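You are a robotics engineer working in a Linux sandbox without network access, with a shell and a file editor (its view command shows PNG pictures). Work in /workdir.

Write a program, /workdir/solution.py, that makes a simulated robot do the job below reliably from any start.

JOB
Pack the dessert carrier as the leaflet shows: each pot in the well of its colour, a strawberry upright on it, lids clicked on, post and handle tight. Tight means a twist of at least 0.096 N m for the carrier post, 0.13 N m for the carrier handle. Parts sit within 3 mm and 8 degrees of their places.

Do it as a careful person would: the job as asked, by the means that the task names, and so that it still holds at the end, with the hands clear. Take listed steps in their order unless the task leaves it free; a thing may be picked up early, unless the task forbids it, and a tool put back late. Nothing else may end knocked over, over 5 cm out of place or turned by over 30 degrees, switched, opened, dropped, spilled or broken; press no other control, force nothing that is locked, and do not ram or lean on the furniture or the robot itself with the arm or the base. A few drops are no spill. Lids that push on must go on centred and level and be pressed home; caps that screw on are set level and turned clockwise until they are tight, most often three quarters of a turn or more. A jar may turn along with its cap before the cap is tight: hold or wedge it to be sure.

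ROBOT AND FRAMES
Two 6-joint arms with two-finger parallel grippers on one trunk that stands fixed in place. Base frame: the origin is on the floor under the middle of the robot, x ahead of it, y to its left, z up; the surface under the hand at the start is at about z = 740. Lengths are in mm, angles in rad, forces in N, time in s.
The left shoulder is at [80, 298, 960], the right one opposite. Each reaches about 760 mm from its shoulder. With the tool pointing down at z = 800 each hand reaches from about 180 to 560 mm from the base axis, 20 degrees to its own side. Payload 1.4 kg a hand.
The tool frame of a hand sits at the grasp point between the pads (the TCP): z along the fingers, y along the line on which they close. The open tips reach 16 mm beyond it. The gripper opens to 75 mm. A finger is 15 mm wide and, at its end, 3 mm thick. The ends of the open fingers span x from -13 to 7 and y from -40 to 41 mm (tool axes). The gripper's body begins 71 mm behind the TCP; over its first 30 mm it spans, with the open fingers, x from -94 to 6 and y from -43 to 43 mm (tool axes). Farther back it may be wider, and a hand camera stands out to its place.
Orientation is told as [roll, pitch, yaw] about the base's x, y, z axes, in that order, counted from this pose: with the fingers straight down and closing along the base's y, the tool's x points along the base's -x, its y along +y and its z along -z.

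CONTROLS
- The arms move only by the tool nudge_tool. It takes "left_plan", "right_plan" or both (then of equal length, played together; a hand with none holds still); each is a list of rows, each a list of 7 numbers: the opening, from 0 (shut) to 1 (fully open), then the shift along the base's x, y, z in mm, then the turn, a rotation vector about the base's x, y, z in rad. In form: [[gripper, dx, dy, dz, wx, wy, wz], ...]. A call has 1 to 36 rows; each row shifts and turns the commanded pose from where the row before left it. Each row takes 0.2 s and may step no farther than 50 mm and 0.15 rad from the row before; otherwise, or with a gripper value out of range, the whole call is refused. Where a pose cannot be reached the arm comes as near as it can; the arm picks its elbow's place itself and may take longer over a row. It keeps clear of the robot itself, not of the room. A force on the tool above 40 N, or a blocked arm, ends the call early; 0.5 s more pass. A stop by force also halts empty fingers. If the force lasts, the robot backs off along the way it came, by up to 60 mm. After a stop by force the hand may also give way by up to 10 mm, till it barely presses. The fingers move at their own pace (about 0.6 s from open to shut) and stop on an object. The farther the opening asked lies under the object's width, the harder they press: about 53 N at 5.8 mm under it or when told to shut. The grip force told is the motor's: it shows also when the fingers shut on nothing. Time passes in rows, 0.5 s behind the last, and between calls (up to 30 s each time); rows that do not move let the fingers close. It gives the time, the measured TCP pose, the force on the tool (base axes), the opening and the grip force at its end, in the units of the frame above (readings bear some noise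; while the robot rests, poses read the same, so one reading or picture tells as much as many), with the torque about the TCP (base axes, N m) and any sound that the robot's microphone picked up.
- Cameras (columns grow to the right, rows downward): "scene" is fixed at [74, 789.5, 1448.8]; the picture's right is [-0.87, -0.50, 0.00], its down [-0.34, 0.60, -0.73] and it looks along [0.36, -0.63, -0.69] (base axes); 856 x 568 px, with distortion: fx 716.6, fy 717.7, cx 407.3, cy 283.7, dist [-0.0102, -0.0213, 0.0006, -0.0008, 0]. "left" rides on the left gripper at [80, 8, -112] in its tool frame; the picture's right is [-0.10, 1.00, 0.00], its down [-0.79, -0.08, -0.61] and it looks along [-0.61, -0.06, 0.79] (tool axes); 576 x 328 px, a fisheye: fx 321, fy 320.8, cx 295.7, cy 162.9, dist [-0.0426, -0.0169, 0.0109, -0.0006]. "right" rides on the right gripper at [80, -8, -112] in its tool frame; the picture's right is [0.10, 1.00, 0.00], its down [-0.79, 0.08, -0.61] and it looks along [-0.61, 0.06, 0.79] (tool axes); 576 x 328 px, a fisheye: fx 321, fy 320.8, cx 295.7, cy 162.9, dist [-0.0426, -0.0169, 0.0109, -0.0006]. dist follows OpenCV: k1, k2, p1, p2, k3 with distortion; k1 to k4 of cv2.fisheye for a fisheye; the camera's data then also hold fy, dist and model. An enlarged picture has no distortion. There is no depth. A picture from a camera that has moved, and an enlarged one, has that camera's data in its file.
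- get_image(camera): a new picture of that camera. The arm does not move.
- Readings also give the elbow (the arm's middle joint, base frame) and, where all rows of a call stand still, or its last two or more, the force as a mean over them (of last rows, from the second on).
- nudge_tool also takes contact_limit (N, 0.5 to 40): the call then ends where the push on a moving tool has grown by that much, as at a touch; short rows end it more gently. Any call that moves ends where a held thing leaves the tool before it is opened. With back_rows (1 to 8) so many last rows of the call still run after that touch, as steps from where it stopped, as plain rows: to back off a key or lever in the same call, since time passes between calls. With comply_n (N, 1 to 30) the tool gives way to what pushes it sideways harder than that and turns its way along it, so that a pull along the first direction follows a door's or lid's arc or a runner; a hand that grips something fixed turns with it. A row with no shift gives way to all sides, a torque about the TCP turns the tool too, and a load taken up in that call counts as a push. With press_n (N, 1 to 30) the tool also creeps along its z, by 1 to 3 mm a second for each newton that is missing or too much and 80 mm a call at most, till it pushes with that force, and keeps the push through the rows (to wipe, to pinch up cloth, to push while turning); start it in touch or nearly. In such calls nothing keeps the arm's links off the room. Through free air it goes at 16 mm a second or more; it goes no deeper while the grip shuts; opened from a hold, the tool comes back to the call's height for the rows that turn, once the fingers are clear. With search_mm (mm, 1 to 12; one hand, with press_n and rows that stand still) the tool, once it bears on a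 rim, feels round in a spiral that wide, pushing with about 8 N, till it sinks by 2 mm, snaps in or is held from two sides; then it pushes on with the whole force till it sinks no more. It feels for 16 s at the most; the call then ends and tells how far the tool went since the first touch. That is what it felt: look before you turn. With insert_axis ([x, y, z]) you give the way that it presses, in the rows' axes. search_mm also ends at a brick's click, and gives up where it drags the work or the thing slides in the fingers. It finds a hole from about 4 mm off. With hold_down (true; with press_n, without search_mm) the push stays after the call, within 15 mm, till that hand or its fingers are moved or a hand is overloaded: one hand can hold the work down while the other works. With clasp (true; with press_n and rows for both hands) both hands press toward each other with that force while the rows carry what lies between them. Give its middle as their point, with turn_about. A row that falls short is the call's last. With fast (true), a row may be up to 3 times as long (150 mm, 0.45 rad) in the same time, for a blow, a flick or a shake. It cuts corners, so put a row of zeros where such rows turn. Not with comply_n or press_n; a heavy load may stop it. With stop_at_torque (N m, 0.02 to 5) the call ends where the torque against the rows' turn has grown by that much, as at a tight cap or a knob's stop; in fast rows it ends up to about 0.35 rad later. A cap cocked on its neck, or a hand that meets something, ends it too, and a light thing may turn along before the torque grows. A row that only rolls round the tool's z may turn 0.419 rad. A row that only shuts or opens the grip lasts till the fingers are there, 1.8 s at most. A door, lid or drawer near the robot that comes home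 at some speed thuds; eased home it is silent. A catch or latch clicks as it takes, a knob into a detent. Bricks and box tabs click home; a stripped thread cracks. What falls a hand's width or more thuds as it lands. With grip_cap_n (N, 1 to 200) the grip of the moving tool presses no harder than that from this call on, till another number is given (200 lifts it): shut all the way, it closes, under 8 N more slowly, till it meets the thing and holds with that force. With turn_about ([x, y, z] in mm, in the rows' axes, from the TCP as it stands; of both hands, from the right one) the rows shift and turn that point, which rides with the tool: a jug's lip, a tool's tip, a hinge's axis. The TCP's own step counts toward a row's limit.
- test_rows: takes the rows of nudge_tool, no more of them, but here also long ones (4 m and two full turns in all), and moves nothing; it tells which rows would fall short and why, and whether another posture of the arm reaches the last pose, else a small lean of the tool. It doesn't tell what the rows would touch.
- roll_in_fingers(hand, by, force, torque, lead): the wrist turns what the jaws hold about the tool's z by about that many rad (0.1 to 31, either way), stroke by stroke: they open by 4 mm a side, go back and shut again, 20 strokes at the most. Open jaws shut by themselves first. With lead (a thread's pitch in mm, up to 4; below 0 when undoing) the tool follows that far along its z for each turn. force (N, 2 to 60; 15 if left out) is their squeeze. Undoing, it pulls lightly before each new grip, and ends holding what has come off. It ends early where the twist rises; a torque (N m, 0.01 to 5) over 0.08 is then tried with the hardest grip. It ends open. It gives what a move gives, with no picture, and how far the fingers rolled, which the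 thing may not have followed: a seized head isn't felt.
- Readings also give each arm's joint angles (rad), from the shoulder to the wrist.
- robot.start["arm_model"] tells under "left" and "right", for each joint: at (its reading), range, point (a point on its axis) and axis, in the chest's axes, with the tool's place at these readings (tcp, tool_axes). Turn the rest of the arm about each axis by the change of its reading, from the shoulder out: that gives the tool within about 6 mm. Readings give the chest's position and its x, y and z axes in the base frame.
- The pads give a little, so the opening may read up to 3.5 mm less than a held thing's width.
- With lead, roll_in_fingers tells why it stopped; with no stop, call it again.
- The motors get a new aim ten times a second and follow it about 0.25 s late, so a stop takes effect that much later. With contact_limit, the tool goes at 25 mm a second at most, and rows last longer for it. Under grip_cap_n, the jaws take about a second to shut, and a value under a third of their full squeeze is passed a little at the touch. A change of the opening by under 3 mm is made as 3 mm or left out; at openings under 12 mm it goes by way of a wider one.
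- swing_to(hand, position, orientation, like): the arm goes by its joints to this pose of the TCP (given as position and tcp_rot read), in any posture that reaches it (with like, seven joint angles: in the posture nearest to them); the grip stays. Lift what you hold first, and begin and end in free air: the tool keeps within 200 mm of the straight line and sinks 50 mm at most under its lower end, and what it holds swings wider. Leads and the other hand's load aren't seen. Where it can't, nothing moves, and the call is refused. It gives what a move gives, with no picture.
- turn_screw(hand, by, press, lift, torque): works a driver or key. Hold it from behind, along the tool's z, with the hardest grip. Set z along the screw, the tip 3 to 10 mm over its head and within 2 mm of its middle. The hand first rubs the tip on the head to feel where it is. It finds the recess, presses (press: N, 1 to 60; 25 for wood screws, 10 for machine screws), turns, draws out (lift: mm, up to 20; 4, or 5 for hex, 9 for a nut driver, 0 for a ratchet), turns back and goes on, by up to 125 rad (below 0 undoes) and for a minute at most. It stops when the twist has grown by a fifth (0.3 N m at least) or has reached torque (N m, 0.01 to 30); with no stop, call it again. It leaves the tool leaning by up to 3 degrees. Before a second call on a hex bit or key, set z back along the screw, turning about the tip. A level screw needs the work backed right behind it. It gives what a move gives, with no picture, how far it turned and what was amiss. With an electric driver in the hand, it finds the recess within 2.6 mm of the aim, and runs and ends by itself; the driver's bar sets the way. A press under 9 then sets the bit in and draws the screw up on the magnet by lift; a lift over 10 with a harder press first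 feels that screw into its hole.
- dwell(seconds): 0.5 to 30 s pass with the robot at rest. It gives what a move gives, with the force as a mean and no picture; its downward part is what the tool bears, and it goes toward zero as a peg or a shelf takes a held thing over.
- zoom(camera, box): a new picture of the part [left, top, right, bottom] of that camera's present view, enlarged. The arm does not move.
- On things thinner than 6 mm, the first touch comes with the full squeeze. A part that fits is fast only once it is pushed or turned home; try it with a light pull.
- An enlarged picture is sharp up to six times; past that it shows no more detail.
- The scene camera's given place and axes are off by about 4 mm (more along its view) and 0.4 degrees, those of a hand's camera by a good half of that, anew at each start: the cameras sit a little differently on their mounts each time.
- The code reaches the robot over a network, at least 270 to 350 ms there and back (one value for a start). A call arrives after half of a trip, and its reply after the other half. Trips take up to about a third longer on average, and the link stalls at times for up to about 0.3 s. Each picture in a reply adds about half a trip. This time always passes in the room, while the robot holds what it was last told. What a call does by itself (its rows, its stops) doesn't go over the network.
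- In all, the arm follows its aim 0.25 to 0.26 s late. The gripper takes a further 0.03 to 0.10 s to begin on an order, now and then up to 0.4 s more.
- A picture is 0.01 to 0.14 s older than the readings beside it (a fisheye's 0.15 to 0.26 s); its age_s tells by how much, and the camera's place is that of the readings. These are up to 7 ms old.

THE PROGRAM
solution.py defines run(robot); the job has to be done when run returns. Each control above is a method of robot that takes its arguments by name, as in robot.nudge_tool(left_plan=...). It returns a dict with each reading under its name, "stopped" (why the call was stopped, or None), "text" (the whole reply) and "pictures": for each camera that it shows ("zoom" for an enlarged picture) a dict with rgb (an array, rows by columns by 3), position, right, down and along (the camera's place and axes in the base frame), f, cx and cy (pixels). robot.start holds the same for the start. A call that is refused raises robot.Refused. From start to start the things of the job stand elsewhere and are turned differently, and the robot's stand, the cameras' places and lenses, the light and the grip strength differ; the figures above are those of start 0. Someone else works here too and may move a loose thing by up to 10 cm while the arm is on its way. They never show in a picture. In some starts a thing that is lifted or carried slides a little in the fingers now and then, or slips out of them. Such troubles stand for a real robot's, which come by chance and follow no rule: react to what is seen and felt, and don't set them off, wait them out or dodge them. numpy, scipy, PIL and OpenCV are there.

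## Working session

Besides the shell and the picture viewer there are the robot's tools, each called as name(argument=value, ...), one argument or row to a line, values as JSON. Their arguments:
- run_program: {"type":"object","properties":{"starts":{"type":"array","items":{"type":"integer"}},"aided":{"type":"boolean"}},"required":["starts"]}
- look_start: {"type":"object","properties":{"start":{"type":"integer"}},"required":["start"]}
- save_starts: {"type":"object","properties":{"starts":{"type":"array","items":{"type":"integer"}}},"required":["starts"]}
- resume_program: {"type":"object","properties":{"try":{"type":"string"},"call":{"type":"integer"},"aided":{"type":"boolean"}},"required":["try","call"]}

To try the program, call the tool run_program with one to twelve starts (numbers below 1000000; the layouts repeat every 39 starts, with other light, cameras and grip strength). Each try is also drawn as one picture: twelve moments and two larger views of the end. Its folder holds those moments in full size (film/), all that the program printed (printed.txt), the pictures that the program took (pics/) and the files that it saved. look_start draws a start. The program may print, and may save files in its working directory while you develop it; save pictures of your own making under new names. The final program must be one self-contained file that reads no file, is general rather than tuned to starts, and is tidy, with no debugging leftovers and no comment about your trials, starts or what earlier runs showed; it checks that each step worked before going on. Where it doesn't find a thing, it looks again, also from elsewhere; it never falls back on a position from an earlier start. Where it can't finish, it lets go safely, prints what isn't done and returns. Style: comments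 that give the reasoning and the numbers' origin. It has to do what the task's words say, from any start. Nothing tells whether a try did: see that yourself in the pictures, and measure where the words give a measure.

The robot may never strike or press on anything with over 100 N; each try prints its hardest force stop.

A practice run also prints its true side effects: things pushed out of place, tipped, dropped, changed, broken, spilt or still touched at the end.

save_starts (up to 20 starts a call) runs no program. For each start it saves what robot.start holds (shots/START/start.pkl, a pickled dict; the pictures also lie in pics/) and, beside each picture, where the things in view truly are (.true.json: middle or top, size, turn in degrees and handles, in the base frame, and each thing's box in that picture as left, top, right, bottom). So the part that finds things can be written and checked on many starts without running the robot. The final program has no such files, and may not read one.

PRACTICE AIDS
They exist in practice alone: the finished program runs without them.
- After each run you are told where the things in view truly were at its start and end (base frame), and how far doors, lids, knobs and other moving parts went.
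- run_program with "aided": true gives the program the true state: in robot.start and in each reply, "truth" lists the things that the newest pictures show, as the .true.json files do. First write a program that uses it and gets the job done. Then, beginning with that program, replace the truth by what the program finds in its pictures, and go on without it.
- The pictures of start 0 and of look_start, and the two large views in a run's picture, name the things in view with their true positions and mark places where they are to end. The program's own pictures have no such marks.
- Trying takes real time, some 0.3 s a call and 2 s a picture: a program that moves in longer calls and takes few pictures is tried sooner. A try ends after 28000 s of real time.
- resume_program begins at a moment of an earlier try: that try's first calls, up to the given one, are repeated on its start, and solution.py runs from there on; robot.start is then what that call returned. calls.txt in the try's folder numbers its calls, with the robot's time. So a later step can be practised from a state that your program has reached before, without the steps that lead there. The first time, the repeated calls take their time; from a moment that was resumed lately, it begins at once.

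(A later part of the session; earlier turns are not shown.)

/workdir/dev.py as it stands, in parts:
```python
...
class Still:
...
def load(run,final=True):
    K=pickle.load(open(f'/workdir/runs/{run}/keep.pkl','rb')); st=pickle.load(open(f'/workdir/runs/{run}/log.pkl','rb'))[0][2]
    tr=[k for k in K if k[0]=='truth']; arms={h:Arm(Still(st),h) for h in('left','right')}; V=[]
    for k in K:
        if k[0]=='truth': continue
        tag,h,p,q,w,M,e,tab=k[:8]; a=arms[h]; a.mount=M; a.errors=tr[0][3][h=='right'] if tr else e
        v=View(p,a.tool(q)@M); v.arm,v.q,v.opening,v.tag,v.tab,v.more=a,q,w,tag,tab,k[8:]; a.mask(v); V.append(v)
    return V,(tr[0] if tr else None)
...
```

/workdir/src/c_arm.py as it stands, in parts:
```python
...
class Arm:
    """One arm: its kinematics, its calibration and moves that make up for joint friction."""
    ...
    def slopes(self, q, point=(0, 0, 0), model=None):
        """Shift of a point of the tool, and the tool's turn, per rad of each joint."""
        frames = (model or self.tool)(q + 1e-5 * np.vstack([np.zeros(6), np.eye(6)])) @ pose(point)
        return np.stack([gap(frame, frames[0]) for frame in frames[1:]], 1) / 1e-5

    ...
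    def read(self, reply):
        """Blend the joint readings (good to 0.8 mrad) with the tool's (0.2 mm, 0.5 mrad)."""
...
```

```bash
cd /workdir && grep -v ' cal \|travel' runs/010_start8/dev.txt | cut -c1-230 | sed 's/  */ /g' | head -70
```

```text
40 world [('yell', 530, 301, 740, 2.5), ('pink', 314, 402, 740, 2.5), ('purp', 568, 93, 739, 2.5), ('brow', 530, 212, 739, 2.5), ('stra', 327, 213, 745, 2.5), ('stra', 401, 357, 740, 2.5), ('stra', 402, 174, 740, 2.5), ('cool', 46
40 plan post [ 366.59 -476.97 748.1 ] 0.2 True right 0.26 -0.52
42 hover post [ 1.49 -1.4 -0.05 -0.03 0.01 0. ]
44 near 0.69 55 [ 0.43 0.59 -0.77 0.01 -0.05 0. ] [ 0.57 -0.76 -0.43 0.2 -0.15 -0.13]
48 grip post 16.9 30.9 [ 0.37 -0.76 -0.72 0.03 -0.15 -0.18] [ 0.63 0.01 0.57 -0.19 -0.06 0.16]
49 [100. 100. 100. 100. 100. 100. 100. 100. 100. 100. 100. 100. 100. 100. 100. 100. 100. 100. 100. 100. 100. 100. 1.8 0.64 0.42 0.31 0.23 0.17
 0.2 0.27 0.35 0.47 1.18 100. 100. 100. ] 1.5707963267948966
51 base 0.86 174 [-1.04 0.97 0.64 0.02 -0.06 0.26] [0.21 0.42 0.52 0.29 0.29 0.25]
51 held post 0.72 48 [ 0.38 -0.08 0.28 0.07 0.06 -0.02] [1.14 0.15 1.33 0.24 0.93 0.56]
55 settle [ 0. -0.28 0.33 -0.48 -0.28 0.2 ]
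56 base 0.89 181 [ 1.05 -0.21 1.06 0.1 -0.16 -0.09] [0.2 0.39 0.44 0.29 0.27 0.25]
56 held post 0.76 52 [ 0.95 -0.01 1.23 0. -0.54 -0. ] [1.2 0.16 1.26 0.27 1.39 0.56]
58 settle [-0.04 0.38 0.61 -0.3 -0.07 0.02]
59 base 0.86 175 [ 0.69 -0.17 1.09 0.11 -0.17 0. ] [0.21 0.4 0.45 0.3 0.28 0.25]
59 held post 0.75 51 [-0.02 0.01 0.02 0. -0.15 -0. ] [1.17 0.16 1.24 0.25 1.25 0.56]
59 above [-0.67 0.04 15.35 0.44 0.1 -0.02] lag [ 2.08 -2.87 -0.06 -14.1 9.37 -0.18] F [-0.6 -0.6 0.2] T [-0.03 0. 0. ] 17.0 31.5
60 z11 [-0.75 1.06 11.2 0.16 0.14 -0.22] lag [ 4.51 16.8 -15.33 -10.99 10.12 3.2 ] F [-1.6 -0.3 -0.3] T [-0.01 0.03 -0.01] 17.0 31.1
61 z6 [ 0.24 -2. 5.92 -0.15 0.17 -0.3 ] lag [ -2.15 16.04 12.83 -15.11 6.56 -10.65] F [0. 0.2 3.7] T [ 0.09 0.01 -0.01] 17.0 31.4
62 z0 [-1.32 -0.55 5.66 -0.14 0.19 -0.02] lag [ 4.5 24.39 23.51 -34.77 -0.66 -10.39] F [-0.2 -1.1 6.4] T [-0.01 0.04 -0.02] 17.0 31.1
63 z-6 [ 0.13 -2.04 5.28 -0.14 0.2 -0.3 ] lag [ -1.69 31.37 36.87 -57.06 -1.2 -10.4 ] F [-0.7 -0.3 9.6] T [-0.02 0.1 -0.04] 17.0 31.7
65 turn0.0 [ 0.54 -1.63 5.91 0.16 -0.19 0.06] lag [ -2.22 -1.57 22.34 -38.65 8.03 13.26] F [0.8 0.7 5. ] T [-0.01 0.04 0.02] 17.0 31.5
66 turn0.1 [-0.05 -1.9 5.87 0.04 -0.37 0.29] lag [ -4.85 1.82 16.42 -10.33 5.04 15.41] F [1.5 1.3 3.2] T [-0.03 0.13 0.02] 17.0 31.3
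67 turn0.2 [-0.16 -1.1 5.31 -0.05 -0.35 0.4 ] lag [ -7.16 40.32 -11.13 -10.73 3.78 15.29] F [-1.8 -1.7 4.7] T [-0.05 0.16 0.02] 17.0 31.0
68 turn0.3 [-0.01 -1.02 5.15 -0.19 -0.21 0.76] lag [ -6.71 35.44 -4.07 -14.84 3.85 21.43] F [-3.2 -2.6 2.7] T [ 0.02 -0.11 0.04] 17.0 31.9
72 base 0.86 178 [-1.39 0.87 0.98 0.05 -0.14 0.14] [0.2 0.36 0.41 0.29 0.27 0.24]
77 regrip [ 0.05 0.41 6.64 0.57 0.65 -0.6 ] lag [ 1.68 -2.24 1.24 -14.37 -10.43 -1.03] F [-1.4 -1.2 -0.3] T [-0.02 -0.03 0.02] 17.2 14.4
78 turn1.0 [ 2.47 -0.85 6.25 0.13 -0.47 -0.05] lag [ -2.84 -4.33 27.99 -38.05 3.97 11.72] F [0.9 0.1 5. ] T [0.04 0.09 0. ] 17.2 14.7
79 turn1.1 [ 3.1 -1.38 6.12 0.11 -0.87 0.07] lag [-3.88 0.98 18.29 -4.12 -0.28 14.09] F [ 1.9 -0.7 3.1] T [0.04 0.12 0.07] 17.3 14.9
80 turn1.2 [ 2.9 -2.03 5.36 -0.35 -0.53 0.28] lag [ -4.48 32.73 1.81 -16.56 -1.97 17.28] F [-2.3 -2.9 4.5] T [ 0.13 -0.02 0.02] 17.3 14.0
81 turn1.3 [ 2.79 -2.44 5.08 -0.48 -0.51 0.49] lag [ -4.77 31.59 2.31 -16.56 -3.66 20.24] F [-2.4 -1.9 3.1] T [ 0.05 -0.03 0.06] 17.2 14.1
85 base 0.86 179 [-0.25 -0.23 0.92 0.03 -0.08 0.04] [0.2 0.36 0.41 0.28 0.27 0.24]
87 regrip [ 0.33 0.68 5.8 0.1 -0.06 0.15] lag [ 5.32 19.69 -13.72 7.64 -7.51 -7.45] F [-1.6 -2.2 -1.2] T [ 0.01 -0.01 0. ] 17.2 13.6
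88 turn2.0 [ 2.57 -1. 5.68 0.04 -0.49 0.02] lag [ -3.29 -5.86 28.18 -37.54 2.83 12.77] F [1.3 0.4 3.8] T [0.05 0.11 0.01] 17.3 14.2
89 turn2.1 [ 2.75 -1.51 5.5 -0.19 -0.69 0.24] lag [ -5.46 -5.19 26.12 -11.67 -1.86 15.91] F [ 1.4 -0.6 4.6] T [0. 0.12 0.05] 17.3 14.0
90 turn2.2 [ 3.21 -1.81 5.03 -0.32 -0.67 0.31] lag [ -5.19 33.94 -1.21 -12.46 -3.22 17.38] F [-1.8 -2.1 4.1] T [0.03 0.06 0.01] 17.3 14.4
91 turn2.3 [ 3.04 -2.18 4.88 -0.35 -0.58 0.38] lag [ -3.93 33.08 -0.56 -13.19 -3.04 18.5 ] F [-1.9 -2.8 4.1] T [-0.05 0.04 0.04] 17.3 13.4
95 base 0.88 181 [ 0.19 0.49 0.9 0.07 -0.13 -0.01] [0.2 0.37 0.41 0.29 0.27 0.24]
98 regrip [-0.31 -0.6 4.98 -0.13 0.25 -0.05] lag [ -0.45 -1.43 0.09 8.23 -11.62 -1.86] F [ 0.1 -0.8 -0.2] T [ 0.02 -0.07 -0.04] 17.2 14.3
99 turn3.0 [ 1.82 -1.99 4.83 -0.13 -0.28 0.04] lag [ -2.58 -8.14 28.48 -40.33 3.26 13.87] F [0.8 0.2 3.7] T [0.06 0.01 0.05] 17.2 14.0
100 turn3.1 [ 1.65 -2.4 4.71 -0.31 -0.28 0.06] lag [ -3.62 -9.36 29.9 -18.39 0.79 13.81] F [ 1.2 -0.4 4. ] T [0.05 0.09 0.07] 17.3 14.2
101 turn3.2 [ 1.35 -2.44 4.05 -0.55 -0.09 0.17] lag [ -4.69 26.33 7.4 -24.16 -0.12 14.78] F [-2.2 -3.1 3.3] T [ 0.18 -0.03 0.04] 17.3 14.5
102 turn3.3 [ 2.08 -2.52 3.91 -0.36 -0.48 0.26] lag [ -4.57 32.91 -4.54 -11.13 -2.24 16.03] F [-1.3 -1.4 2.8] T [0. 0.07 0.07] 17.2 14.0
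106 base 0.84 171 [-0.16 -0.04 1.02 0.05 -0.12 0.01] [0.2 0.37 0.42 0.3 0.27 0.24]
110 regrip [ 0.32 1.23 4.02 0.06 -0.01 -0.42] lag [ -0.73 -1.75 0.62 -10.71 -6.48 -2.17] F [ 0.2 -0.6 0.6] T [-0.04 -0.01 0.01] 17.2 14.5
111 turn4.0 [ 2.63 -0.48 3.7 -0.07 -0.61 -0.14] lag [ -5.88 -9.55 25.6 -30.55 -1.12 8.32] F [1.4 0.3 4.8] T [0.04 0.1 0.05] 17.2 14.4
112 turn4.1 [ 3.56 -1.33 3.68 -0.28 -0.88 0.09] lag [-6.58 -8.74 23.88 -4.08 -6.03 13.19] F [2.5 0.7 3.1] T [0.06 0.13 0.03] 17.2 13.9
113 turn4.2 [ 3.62 -2.32 2.78 -0.56 -0.61 0.17] lag [ -5.13 25.8 2.34 -11.18 -6.08 15.69] F [-2. -1.8 3.5] T [0.05 0.04 0.11] 17.2 14.0
114 turn4.3 [ 3.15 -3.19 2.92 -0.7 -0.33 0.07] lag [ -3.46 22.62 8.22 -19.34 -5.33 14.2 ] F [-2.1 -3. 2.2] T [ 0.05 -0.06 0.06] 17.2 13.7
118 base 0.86 183 [-0.35 -0.08 0.9 0.02 -0.08 -0.03] [0.19 0.35 0.39 0.29 0.26 0.24]
120 regrip [ 0.27 0.35 2.39 -0.26 0.06 -0.19] lag [ 2.79 11.94 -6.32 4.83 -13.03 -17.18] F [-0.7 -2.1 -0.4] T [ 0.03 -0.12 -0.06] 17.3 14.1
121 turn5.0 [ 2.69 -1.07 2.52 -0.21 -0.58 -0.23] lag [ -5.63 -12.22 24.97 -29.11 -2.86 7.44] F [ 2.2 -0.3 3.5] T [0.01 0.18 0.05] 17.3 14.2
122 turn5.1 [ 2.17 -1.27 2.25 -0.39 -0.39 -0.26] lag [ -6.25 -16.25 30.57 -11.6 -3.49 6.71] F [ 1.1 -0.9 1.2] T [0.12 0.15 0.02] 17.3 13.8
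123 turn5.2 [ 2.67 -1.59 1.67 -0.46 -0.32 -0.11] lag [ -4.99 21.28 4.86 -13.18 -2.56 10.01] F [-1.7 -2.6 2.5] T [ 0.17 -0.04 0.03] 17.3 14.2
124 turn5.3 [ 2.88 -2.23 1.53 -0.6 -0.5 0.14] lag [ -6.01 22.92 1.43 -10.17 -6.06 13.06] F [-2.4 -1.7 2.5] T [0.02 0.03 0.04] 17.3 14.6
128 base 0.85 174 [ 0.24 0.05 0.97 0.05 -0.14 0.09] [0.2 0.36 0.39 0.29 0.26 0.24]
132 regrip [ 0.03 0.09 1.87 -0.3 0.25 -0.65] lag [ 0.02 -2.71 4.58 -16.65 -8.09 -3.41] F [-1.7 -1.6 1.1] T [-0.02 -0.07 0. ] 16.9 31.1
133 turn6.0 [ 2.21 -1.03 1.89 -0.27 -0.21 0.04] lag [ -4.36 -18.67 33.2 -37.06 1.84 12.71] F [2. 1.1 3.4] T [0.01 0.15 0.01] 16.9 30.4
134 turn6.1 [ 1.97 -0.72 1.54 -0.24 -0.33 0.12] lag [ -5.93 -16.8 28.36 -7.55 0.86 12.8 ] F [3.6 0.6 3.2] T [0.08 0.22 0.02] 16.9 30.6
135 turn6.2 [ 2.13 -1.31 1.15 -0.37 -0.23 -0.15] lag [ -5.03 20.61 3.47 -11.14 -0.66 9.01] F [-0.8 -2.6 2.2] T [0.18 0.1 0.08] 16.9 31.5
136 turn6.3 [ 2.22 -2.18 1.03 -0.4 -0.19 -0.12] lag [ -2.78 21.03 2.15 -11.19 -0.12 10.57] F [-0.7 -2.8 2.7] T [0.02 0.11 0.02] 16.9 30.5
140 base 0.84 175 [-0.19 0.05 0.76 0.06 -0.13 -0.06] [0.19 0.35 0.39 0.29 0.26 0.24]
143 regrip [ 0. -1.77 1.04 -0.91 0.23 -0.32] lag [-0.68 -3.16 4.4 4.94 3.61 -2.05] F [-0.5 -0.3 1.1] T [ 0.02 0.01 -0.01] 16.9 30.8
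```

```bash
cd /workdir && python3 - <<'E'
import pickle
for s in (8,9,19,2):
    L=pickle.load(open(f'runs/010_start{s}/log.pkl','rb')); o=[]
    for i,(n,k,r) in enumerate(L):
        for t in r.get('truth',[]):
            if t['name']=='carrier post' and i>55: o.append((i,t['centre'][2],t['yaw'],t['tilt'])); last=t
    print(s,[a for a,b in zip(o,[(0,)]+o) if a[1:]!=b[1:]])
print(last); print(L[100][2]['text'][:900])
E
```

```text
8 [(56, 828.0, 60.0, 0), (57, 829.0, 60.0, 1), (58, 830.0, 60.0, 1), (60, 826.0, 60.0, 1), (61, 821.0, 60.0, 0), (65, 820.0, 31.0, 0), (66, 820.0, 1.0, 0), (67, 820.0, -29.0, 0), (68, 820.0, -58.0, 0), (78, 820.0, -88.0, 0), (79, 820.0, -118.0, 0), (80, 820.0, -147.0, 0), (81, 820.0, -177.0, 0), (88, 820.0, 153.0, 0), (89, 820.0, 123.0, 0), (90, 819.0, 93.0, 0), (91, 819.0, 63.0, 0), (99, 819.0, 34.0, 0), (100, 819.0, 4.0, 0), (101, 819.0, -26.0, 0), (102, 819.0, -56.0, 0), (111, 819.0, -86.0, 0), (112, 819.0, -116.0, 0), (113, 819.0, -145.0, 0), (114, 819.0, -175.0, 0), (121, 818.0, 155.0, 0), (122, 818.0, 125.0, 0), (123, 818.0, 95.0, 0), (124, 818.0, 66.0, 0), (125, 818.0, 65.0, 0), (133, 818.0, 36.0, 0), (134, 818.0, 6.0, 0), (135, 818.0, -24.0, 0), (136, 818.0, -54.0, 0), (137, 818.0, -55.0, 0)]
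9 [(56, 833.0, 15.0, 1), (57, 833.0, 15.0, 0), (59, 833.0, 15.0, 1), (61, 833.0, 15.0, 0), (63, 832.0, 15.0, 1), (65, 828.0, 15.0, 1), (67, 828.0, 14.0, 1), (70, 821.0, -14.0, 0), (71, 820.0, -44.0, 0), (72, 820.0, -74.0, 0), (73, 820.0, -103.0, 0), (74, 820.0, -104.0, 0), (84, 820.0, -132.0, 0), (85, 820.0, -162.0, 0), (86, 820.0, 168.0, 0), (87, 820.0, 138.0, 0), (94, 820.0, 109.0, 0), (95, 820.0, 79.0, 0), (96, 819.0, 49.0, 0), (97, 819.0, 19.0, 0), (104, 819.0, -10.0, 0), (105, 819.0, -40.0, 0), (106, 819.0, -70.0, 0), (107, 819.0, -100.0, 0), (115, 819.0, -129.0, 0), (116, 819.0, -159.0, 0), (117, 819.0, 172.0, 0), (118, 819.0, 142.0, 0), (127, 818.0, 112.0, 0), (128, 818.0, 82.0, 0), (129, 818.0, 52.0, 0), (130, 818.0, 22.0, 0), (140, 818.0, -7.0, 0), (141, 818.0, -37.0, 0), (142, 818.0, -67.0, 0), (143, 818.0, -97.0, 0), (150, 818.0, -98.0, 0)]
19 [(56, 830.0, 13.0, 1), (58, 833.0, 13.0, 1), (59, 835.0, 13.0, 1), (61, 831.0, 13.0, 1), (62, 824.0, 13.0, 1), (63, 822.0, 13.0, 1), (64, 821.0, 13.0, 0), (66, 820.0, -16.0, 0), (67, 820.0, -46.0, 0), (68, 820.0, -76.0, 0), (69, 820.0, -106.0, 0), (78, 820.0, -135.0, 0), (79, 820.0, -165.0, 0), (80, 820.0, 164.0, 0), (81, 820.0, 134.0, 0), (88, 820.0, 105.0, 0), (89, 820.0, 75.0, 0), (90, 819.0, 45.0, 0), (91, 819.0, 15.0, 0), (100, 819.0, -14.0, 0), (101, 819.0, -44.0, 0), (102, 819.0, -74.0, 0), (103, 819.0, -104.0, 0), (114, 819.0, -133.0, 0), (115, 819.0, -163.0, 0), (116, 819.0, 167.0, 0), (117, 819.0, 137.0, 0), (126, 818.0, 107.0, 0), (127, 818.0, 77.0, 0), (128, 818.0, 48.0, 0), (129, 818.0, 18.0, 0), (130, 818.0, 17.0, 0), (134, 818.0, 18.0, 0), (136, 818.0, -12.0, 0), (137, 818.0, -42.0, 0), (138, 818.0, -72.0, 0), (139, 818.0, -101.0, 0), (140, 818.0, -102.0, 0)]
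2 [(56, 832.0, 24.0, 0), (57, 833.0, 24.0, 0), (61, 828.0, 23.0, 1), (62, 827.0, 24.0, 0), (63, 821.0, 24.0, 0), (66, 820.0, -6.0, 0), (67, 820.0, -36.0, 0), (68, 820.0, -66.0, 0), (69, 820.0, -96.0, 0), (80, 820.0, -126.0, 0), (81, 820.0, -155.0, 0), (82, 820.0, 175.0, 0), (83, 820.0, 145.0, 0), (94, 820.0, 115.0, 0), (95, 820.0, 86.0, 0), (96, 819.0, 56.0, 0), (97, 819.0, 27.0, 0), (105, 819.0, -3.0, 0), (106, 819.0, -32.0, 0), (107, 819.0, -62.0, 0), (108, 819.0, -92.0, 0), (119, 819.0, -122.0, 0), (120, 819.0, -152.0, 0), (121, 819.0, 178.0, 0), (122, 819.0, 148.0, 0), (132, 818.0, 119.0, 0), (133, 818.0, 89.0, 0), (134, 818.0, 59.0, 0), (135, 818.0, 29.0, 0), (146, 818.0, -1.0, 0), (147, 818.0, -30.0, 0), (148, 818.0, -61.0, 0), (149, 818.0, -90.0, 0)]
{'name': 'carrier post', 'centre': [466.0, -44.0, 818.0], 'size': [18.0, 18.0, 121.0], 'yaw': -90.0, 'tilt': 0, 'foot_top_z': [757.0, 878.0]}
t: 232.8
left_position: [251.6, 400.8, 1015.5]
left_tcp_rot: [-0.035, 0.026, 0.53]
left_force: [0.3, 0.6, -0.5]
left_mean force: [0.05, 0.56, 0.19]
left_torque: [-0.03, -0.02, -0.03]
left_width: 75.0
left_gripper_force: 0.1
left_joint angles: [-0.515, -0.014, 0.0, 1.705, 1.478, 1.536, 0.016]
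left_elbow: [73.9, 308.0, 1223.8]
right_position: [468.0, -45.0, 840.2]
right_tcp_rot: [0.017, -0.271, 1.636]
right_force: [-2.8, -1.5, -0.1]
right_mean force: [-2.85, -0.97, 0.04]
right_torque: [0.02, 0.01, -0.02]
right_width: 34.2
right_gripper_force: 0.0
right_joint angles: [0.552, 0.892, 0.0, 1.08, 1.058, 1.325, -1.072]
right_elbow: [251.9, -182.1, 1126.1]
right joints allow a turn about the tool's z of: [3.142, -0.873]
chest position: [-0.0, 0.0, 959.7]
chest axes: [[1.0, 0.0, 0.0], [0.0, 1.0, 0.0], [0.0, 0.0, 1.0]]
```

```bash
cd /workdir && cat > t_stiff.py <<'E'
exec(open('dev.py').read()); import re
X=[];Y=[]
for s in (8,9,19,2):
    L=pickle.load(open(f'runs/010_start{s}/log.pkl','rb')); a=Arm(Still(L[0][2]),'right')
    for l in open(f'runs/010_start{s}/dev.txt'):
        if ' lag ' in l:
            i=int(l.split()[0]); lag=np.array(l.split('lag [')[1].split(']')[0].split(),float)
            while 'right_force' not in L[i][2]: i-=1
            a.read(L[i][2]); J=a.slopes(a.q,model=a.forward); J[:3]/=1000
            X.append(lag); Y.append(J.T@np.r_[a.force,a.torque])
X=np.array(X)/1e3;Y=np.array(Y)
for k in range(6):
    A=np.c_[X[:,k],np.ones(len(X))]; c=np.linalg.lstsq(A,Y[:,k],rcond=None)[0]; print(k,c,np.std(Y[:,k]-A@c).round(3),np.std(X[:,k]).round(4))
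E
python3 t_stiff.py; for s in 9 2 19; do grep 'above\| z[0-9-]\|turn0\.[01]\|held\|grip post' runs/010_start$s/dev.txt | cut -c1-170 | sed 's/  */ /g'; done
```

```text
0 [17.91 -0.05] 0.285 0.003
1 [-13.15  -0.62] 1.024 0.0226
2 [-50.96   0.05] 0.515 0.0141
3 [5.19 0.16] 0.541 0.0162
4 [-5.65  0.03] 0.09 0.0082
5 [-3.21 -0.01] 0.072 0.0093
51 grip post 17.0 31.2 [ 0.31 0.17 -0.01 0.1 0.16 -0.13] [-0.94 -0.26 -1.62 -0.04 0. 0.03]
54 held post 0.82 53 [ 0.46 -0.02 0.7 0.32 -0.71 -0.09] [1.15 0.15 1.27 0.23 0.78 0.56]
58 held post 0.82 53 [ 0.37 0.04 -0.13 0.02 -0.29 -0.01] [1.11 0.15 1.16 0.23 0.96 0.56]
64 held post 0.88 57 [ 0.18 -0. -0.17 -0.02 -0.2 0. ] [1.1 0.15 1.15 0.23 1.03 0.56]
64 above [-0.25 0.45 15.41 0.58 0.21 0.18] lag [ -1.22 -5.33 0.44 10.2 -11.4 -2.76] F [ 0.1 -0.6 -1.3] T [-0.04 0. -0.01] 17.0 30.7
65 z11 [-2.44 -1.08 9.9 -0.12 0.39 0.36] lag [ 5.14 15.85 8.46 -15.83 12.63 11.05] F [-0.9 -0.5 2.6] T [-0.01 0.04 0.01] 17.0 30.7
66 z6 [-1.86 -1.78 9.72 -0.12 0.39 0.25] lag [ 1.66 20.33 20.05 -32.16 12.37 11.27] F [-0.8 -0.1 5.4] T [0.01 0.03 0.02] 17.0 30.8
67 z0 [-2.46 -0.8 9.58 -0.06 0.27 -0.08] lag [ 4.67 30.57 27.33 -47.67 11.14 2.5 ] F [0.6 0.4 9.5] T [-0.04 0.1 0.02] 17.0 30.7
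68 z-6 [-1.58 -1.57 9.22 -0.05 0.27 -0.2 ] lag [ 2.24 36.73 41.16 -66.5 11.16 -10.03] F [-0.7 -0.3 9.5] T [-0.05 0.13 -0.02] 17.0 31.0
70 turn0.0 [ 0.84 -1.67 3.07 0.05 -0.26 0.52] lag [ -3.45 -11.86 17.8 -30.02 9.72 17.28] F [0. 1. 1.2] T [ 0.11 -0.08 0.04] 17.0 30.5
71 turn0.1 [ 0.69 -1.55 3.07 0.05 -0.38 0.72] lag [ -4.62 -9.36 13.51 -24.98 9.49 19.66] F [1.9 1.3 2.7] T [-0.13 0.12 0.03] 17.0 30.7
47 grip post 17.0 29.0 [ 1.13 -0.64 1.44 -0.11 0.03 -0.08] [-1.05 1.28 -2.54 0.27 0.03 0.16]
50 held post 0.7 44 [-0.56 -0. -0.45 -0.01 -0.06 0. ] [1.18 0.17 1.26 0.24 0.82 0.56]
56 held post 0.61 38 [-0.23 -0.05 -0.07 -0.05 0.1 0.01] [1.2 0.19 1.38 0.26 1.11 0.56]
60 held post 0.65 41 [-0. 0.01 0.1 -0.07 0.1 0.02] [1.21 0.19 1.38 0.26 1.04 0.56]
60 above [-0.29 -0.14 15.23 -0.09 -0.06 -0.06] lag [ 0.14 -3.25 -7.09 -12.02 11.42 -0.15] F [ 0.3 0.5 -0.5] T [0. 0.03 0.03] 16.8 28.7
61 z11 [-1.87 -1.34 9.33 -0.36 0.5 -0.13] lag [ -4.56 17.11 13.53 -21.43 -11.69 -9.18] F [-0.2 -0.5 -1. ] T [-0.02 0. 0. ] 16.8 28.4
62 z6 [ 1.3 1.45 8.9 0.11 -0.16 0.08] lag [ -1.21 -32.8 21.9 -22.87 -10.53 -6.23] F [ 2.6 1.6 -0.4] T [-0.04 -0.01 -0.01] 16.8 28.7
63 z0 [-0.31 0.33 1.78 0.08 0.09 -0.04] lag [ -4.34 25.76 13.46 -20.9 2.12 5.41] F [0. 0.7 5.7] T [-0.01 -0.05 -0.02] 16.8 28.8
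64 z-6 [-0.13 0.54 1.58 0.11 -0.15 -0.03] lag [ -1.41 35.61 19.17 -32.85 11.53 -8.26] F [1.1 0.9 9.4] T [-0.07 0.09 0.01] 16.8 28.8
66 turn0.0 [-0.09 2.32 2.59 0.21 -0.31 0.27] lag [ 0.38 -20. 16.4 -27.16 11.93 6.91] F [2.3 1.2 0.8] T [0.03 0.01 0.01] 16.8 28.8
67 turn0.1 [ 0.95 1.45 2.55 0.28 -0.38 0.37] lag [ 2.86 -19.31 14.99 -24.44 13.5 11.11] F [1.4 1.1 2.3] T [-0.04 -0.07 0.02] 16.8 28.4
47 grip post 17.0 26.5 [-0.18 -0.49 -0.36 -0.29 0.24 0.1 ] [-0.16 0.55 -0.19 0.33 -0.14 -0.1 ]
50 held post 0.89 54 [-0.59 -0.07 -0.35 0.01 0.19 -0. ] [1.11 0.15 1.34 0.19 0.73 0.57]
56 held post 0.7 44 [ 0.04 -0.08 0.08 -0.05 0.36 0.01] [1.12 0.15 1.25 0.22 1.06 0.57]
60 held post 0.79 49 [-0.35 0.05 -0.24 -0.09 0.03 0.01] [1.14 0.15 1.3 0.22 1.06 0.57]
60 above [-1.21 0.67 16.18 -0.36 0.09 0.02] lag [ -2.31 -38.65 -2.92 0.54 6.1 0. ] F [ 1.5 0.7 -1.1] T [ 0.04 -0.01 0. ] 17.0 26.2
61 z11 [-0.09 1.09 12.38 0.19 0.12 0.1 ] lag [ -5.02 -38.59 15.55 -16.12 -7.4 -9.23] F [ 2. 2.8 -0.9] T [-0.01 -0.01 0. ] 17.0 25.8
62 z6 [-1.14 -0.76 2.89 -0.37 0.25 -0.09] lag [ -2.2 13.35 11.65 -12.94 8.52 9.29] F [-1.4 -1.4 0.3] T [ 0.03 0.05 -0.01] 17.0 25.8
63 z0 [0.13 1.16 2.74 0.18 0.12 0.07] lag [ -5.12 -39.01 21.88 -22.42 -7.59 -9.44] F [ 1.6 2.6 -0.4] T [ 0. 0.02 -0.04] 17.0 25.9
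64 z-6 [-2.06 1.92 -0.9 0.02 0.29 0.06] lag [ 1.09 21.01 32.45 -36.51 13.68 9.1 ] F [-0.3 1.5 7.1] T [-0.01 0.08 0.01] 17.0 26.2
66 turn0.0 [ 0.17 0.61 -0.78 0.01 0.04 0.07] lag [ -5.96 21.37 -1.75 -28.16 10.81 12.88] F [-3.1 -3.3 1.2] T [ 0.14 -0.05 0.03] 17.0 25.7
67 turn0.1 [ 0.92 0.19 -1.18 0.02 -0.03 0.29] lag [ -4.85 21.61 24.55 -24.87 10.78 17.89] F [-1.3 0.6 5. ] T [-0.04 0.08 0.02] 17.0 25.8
```

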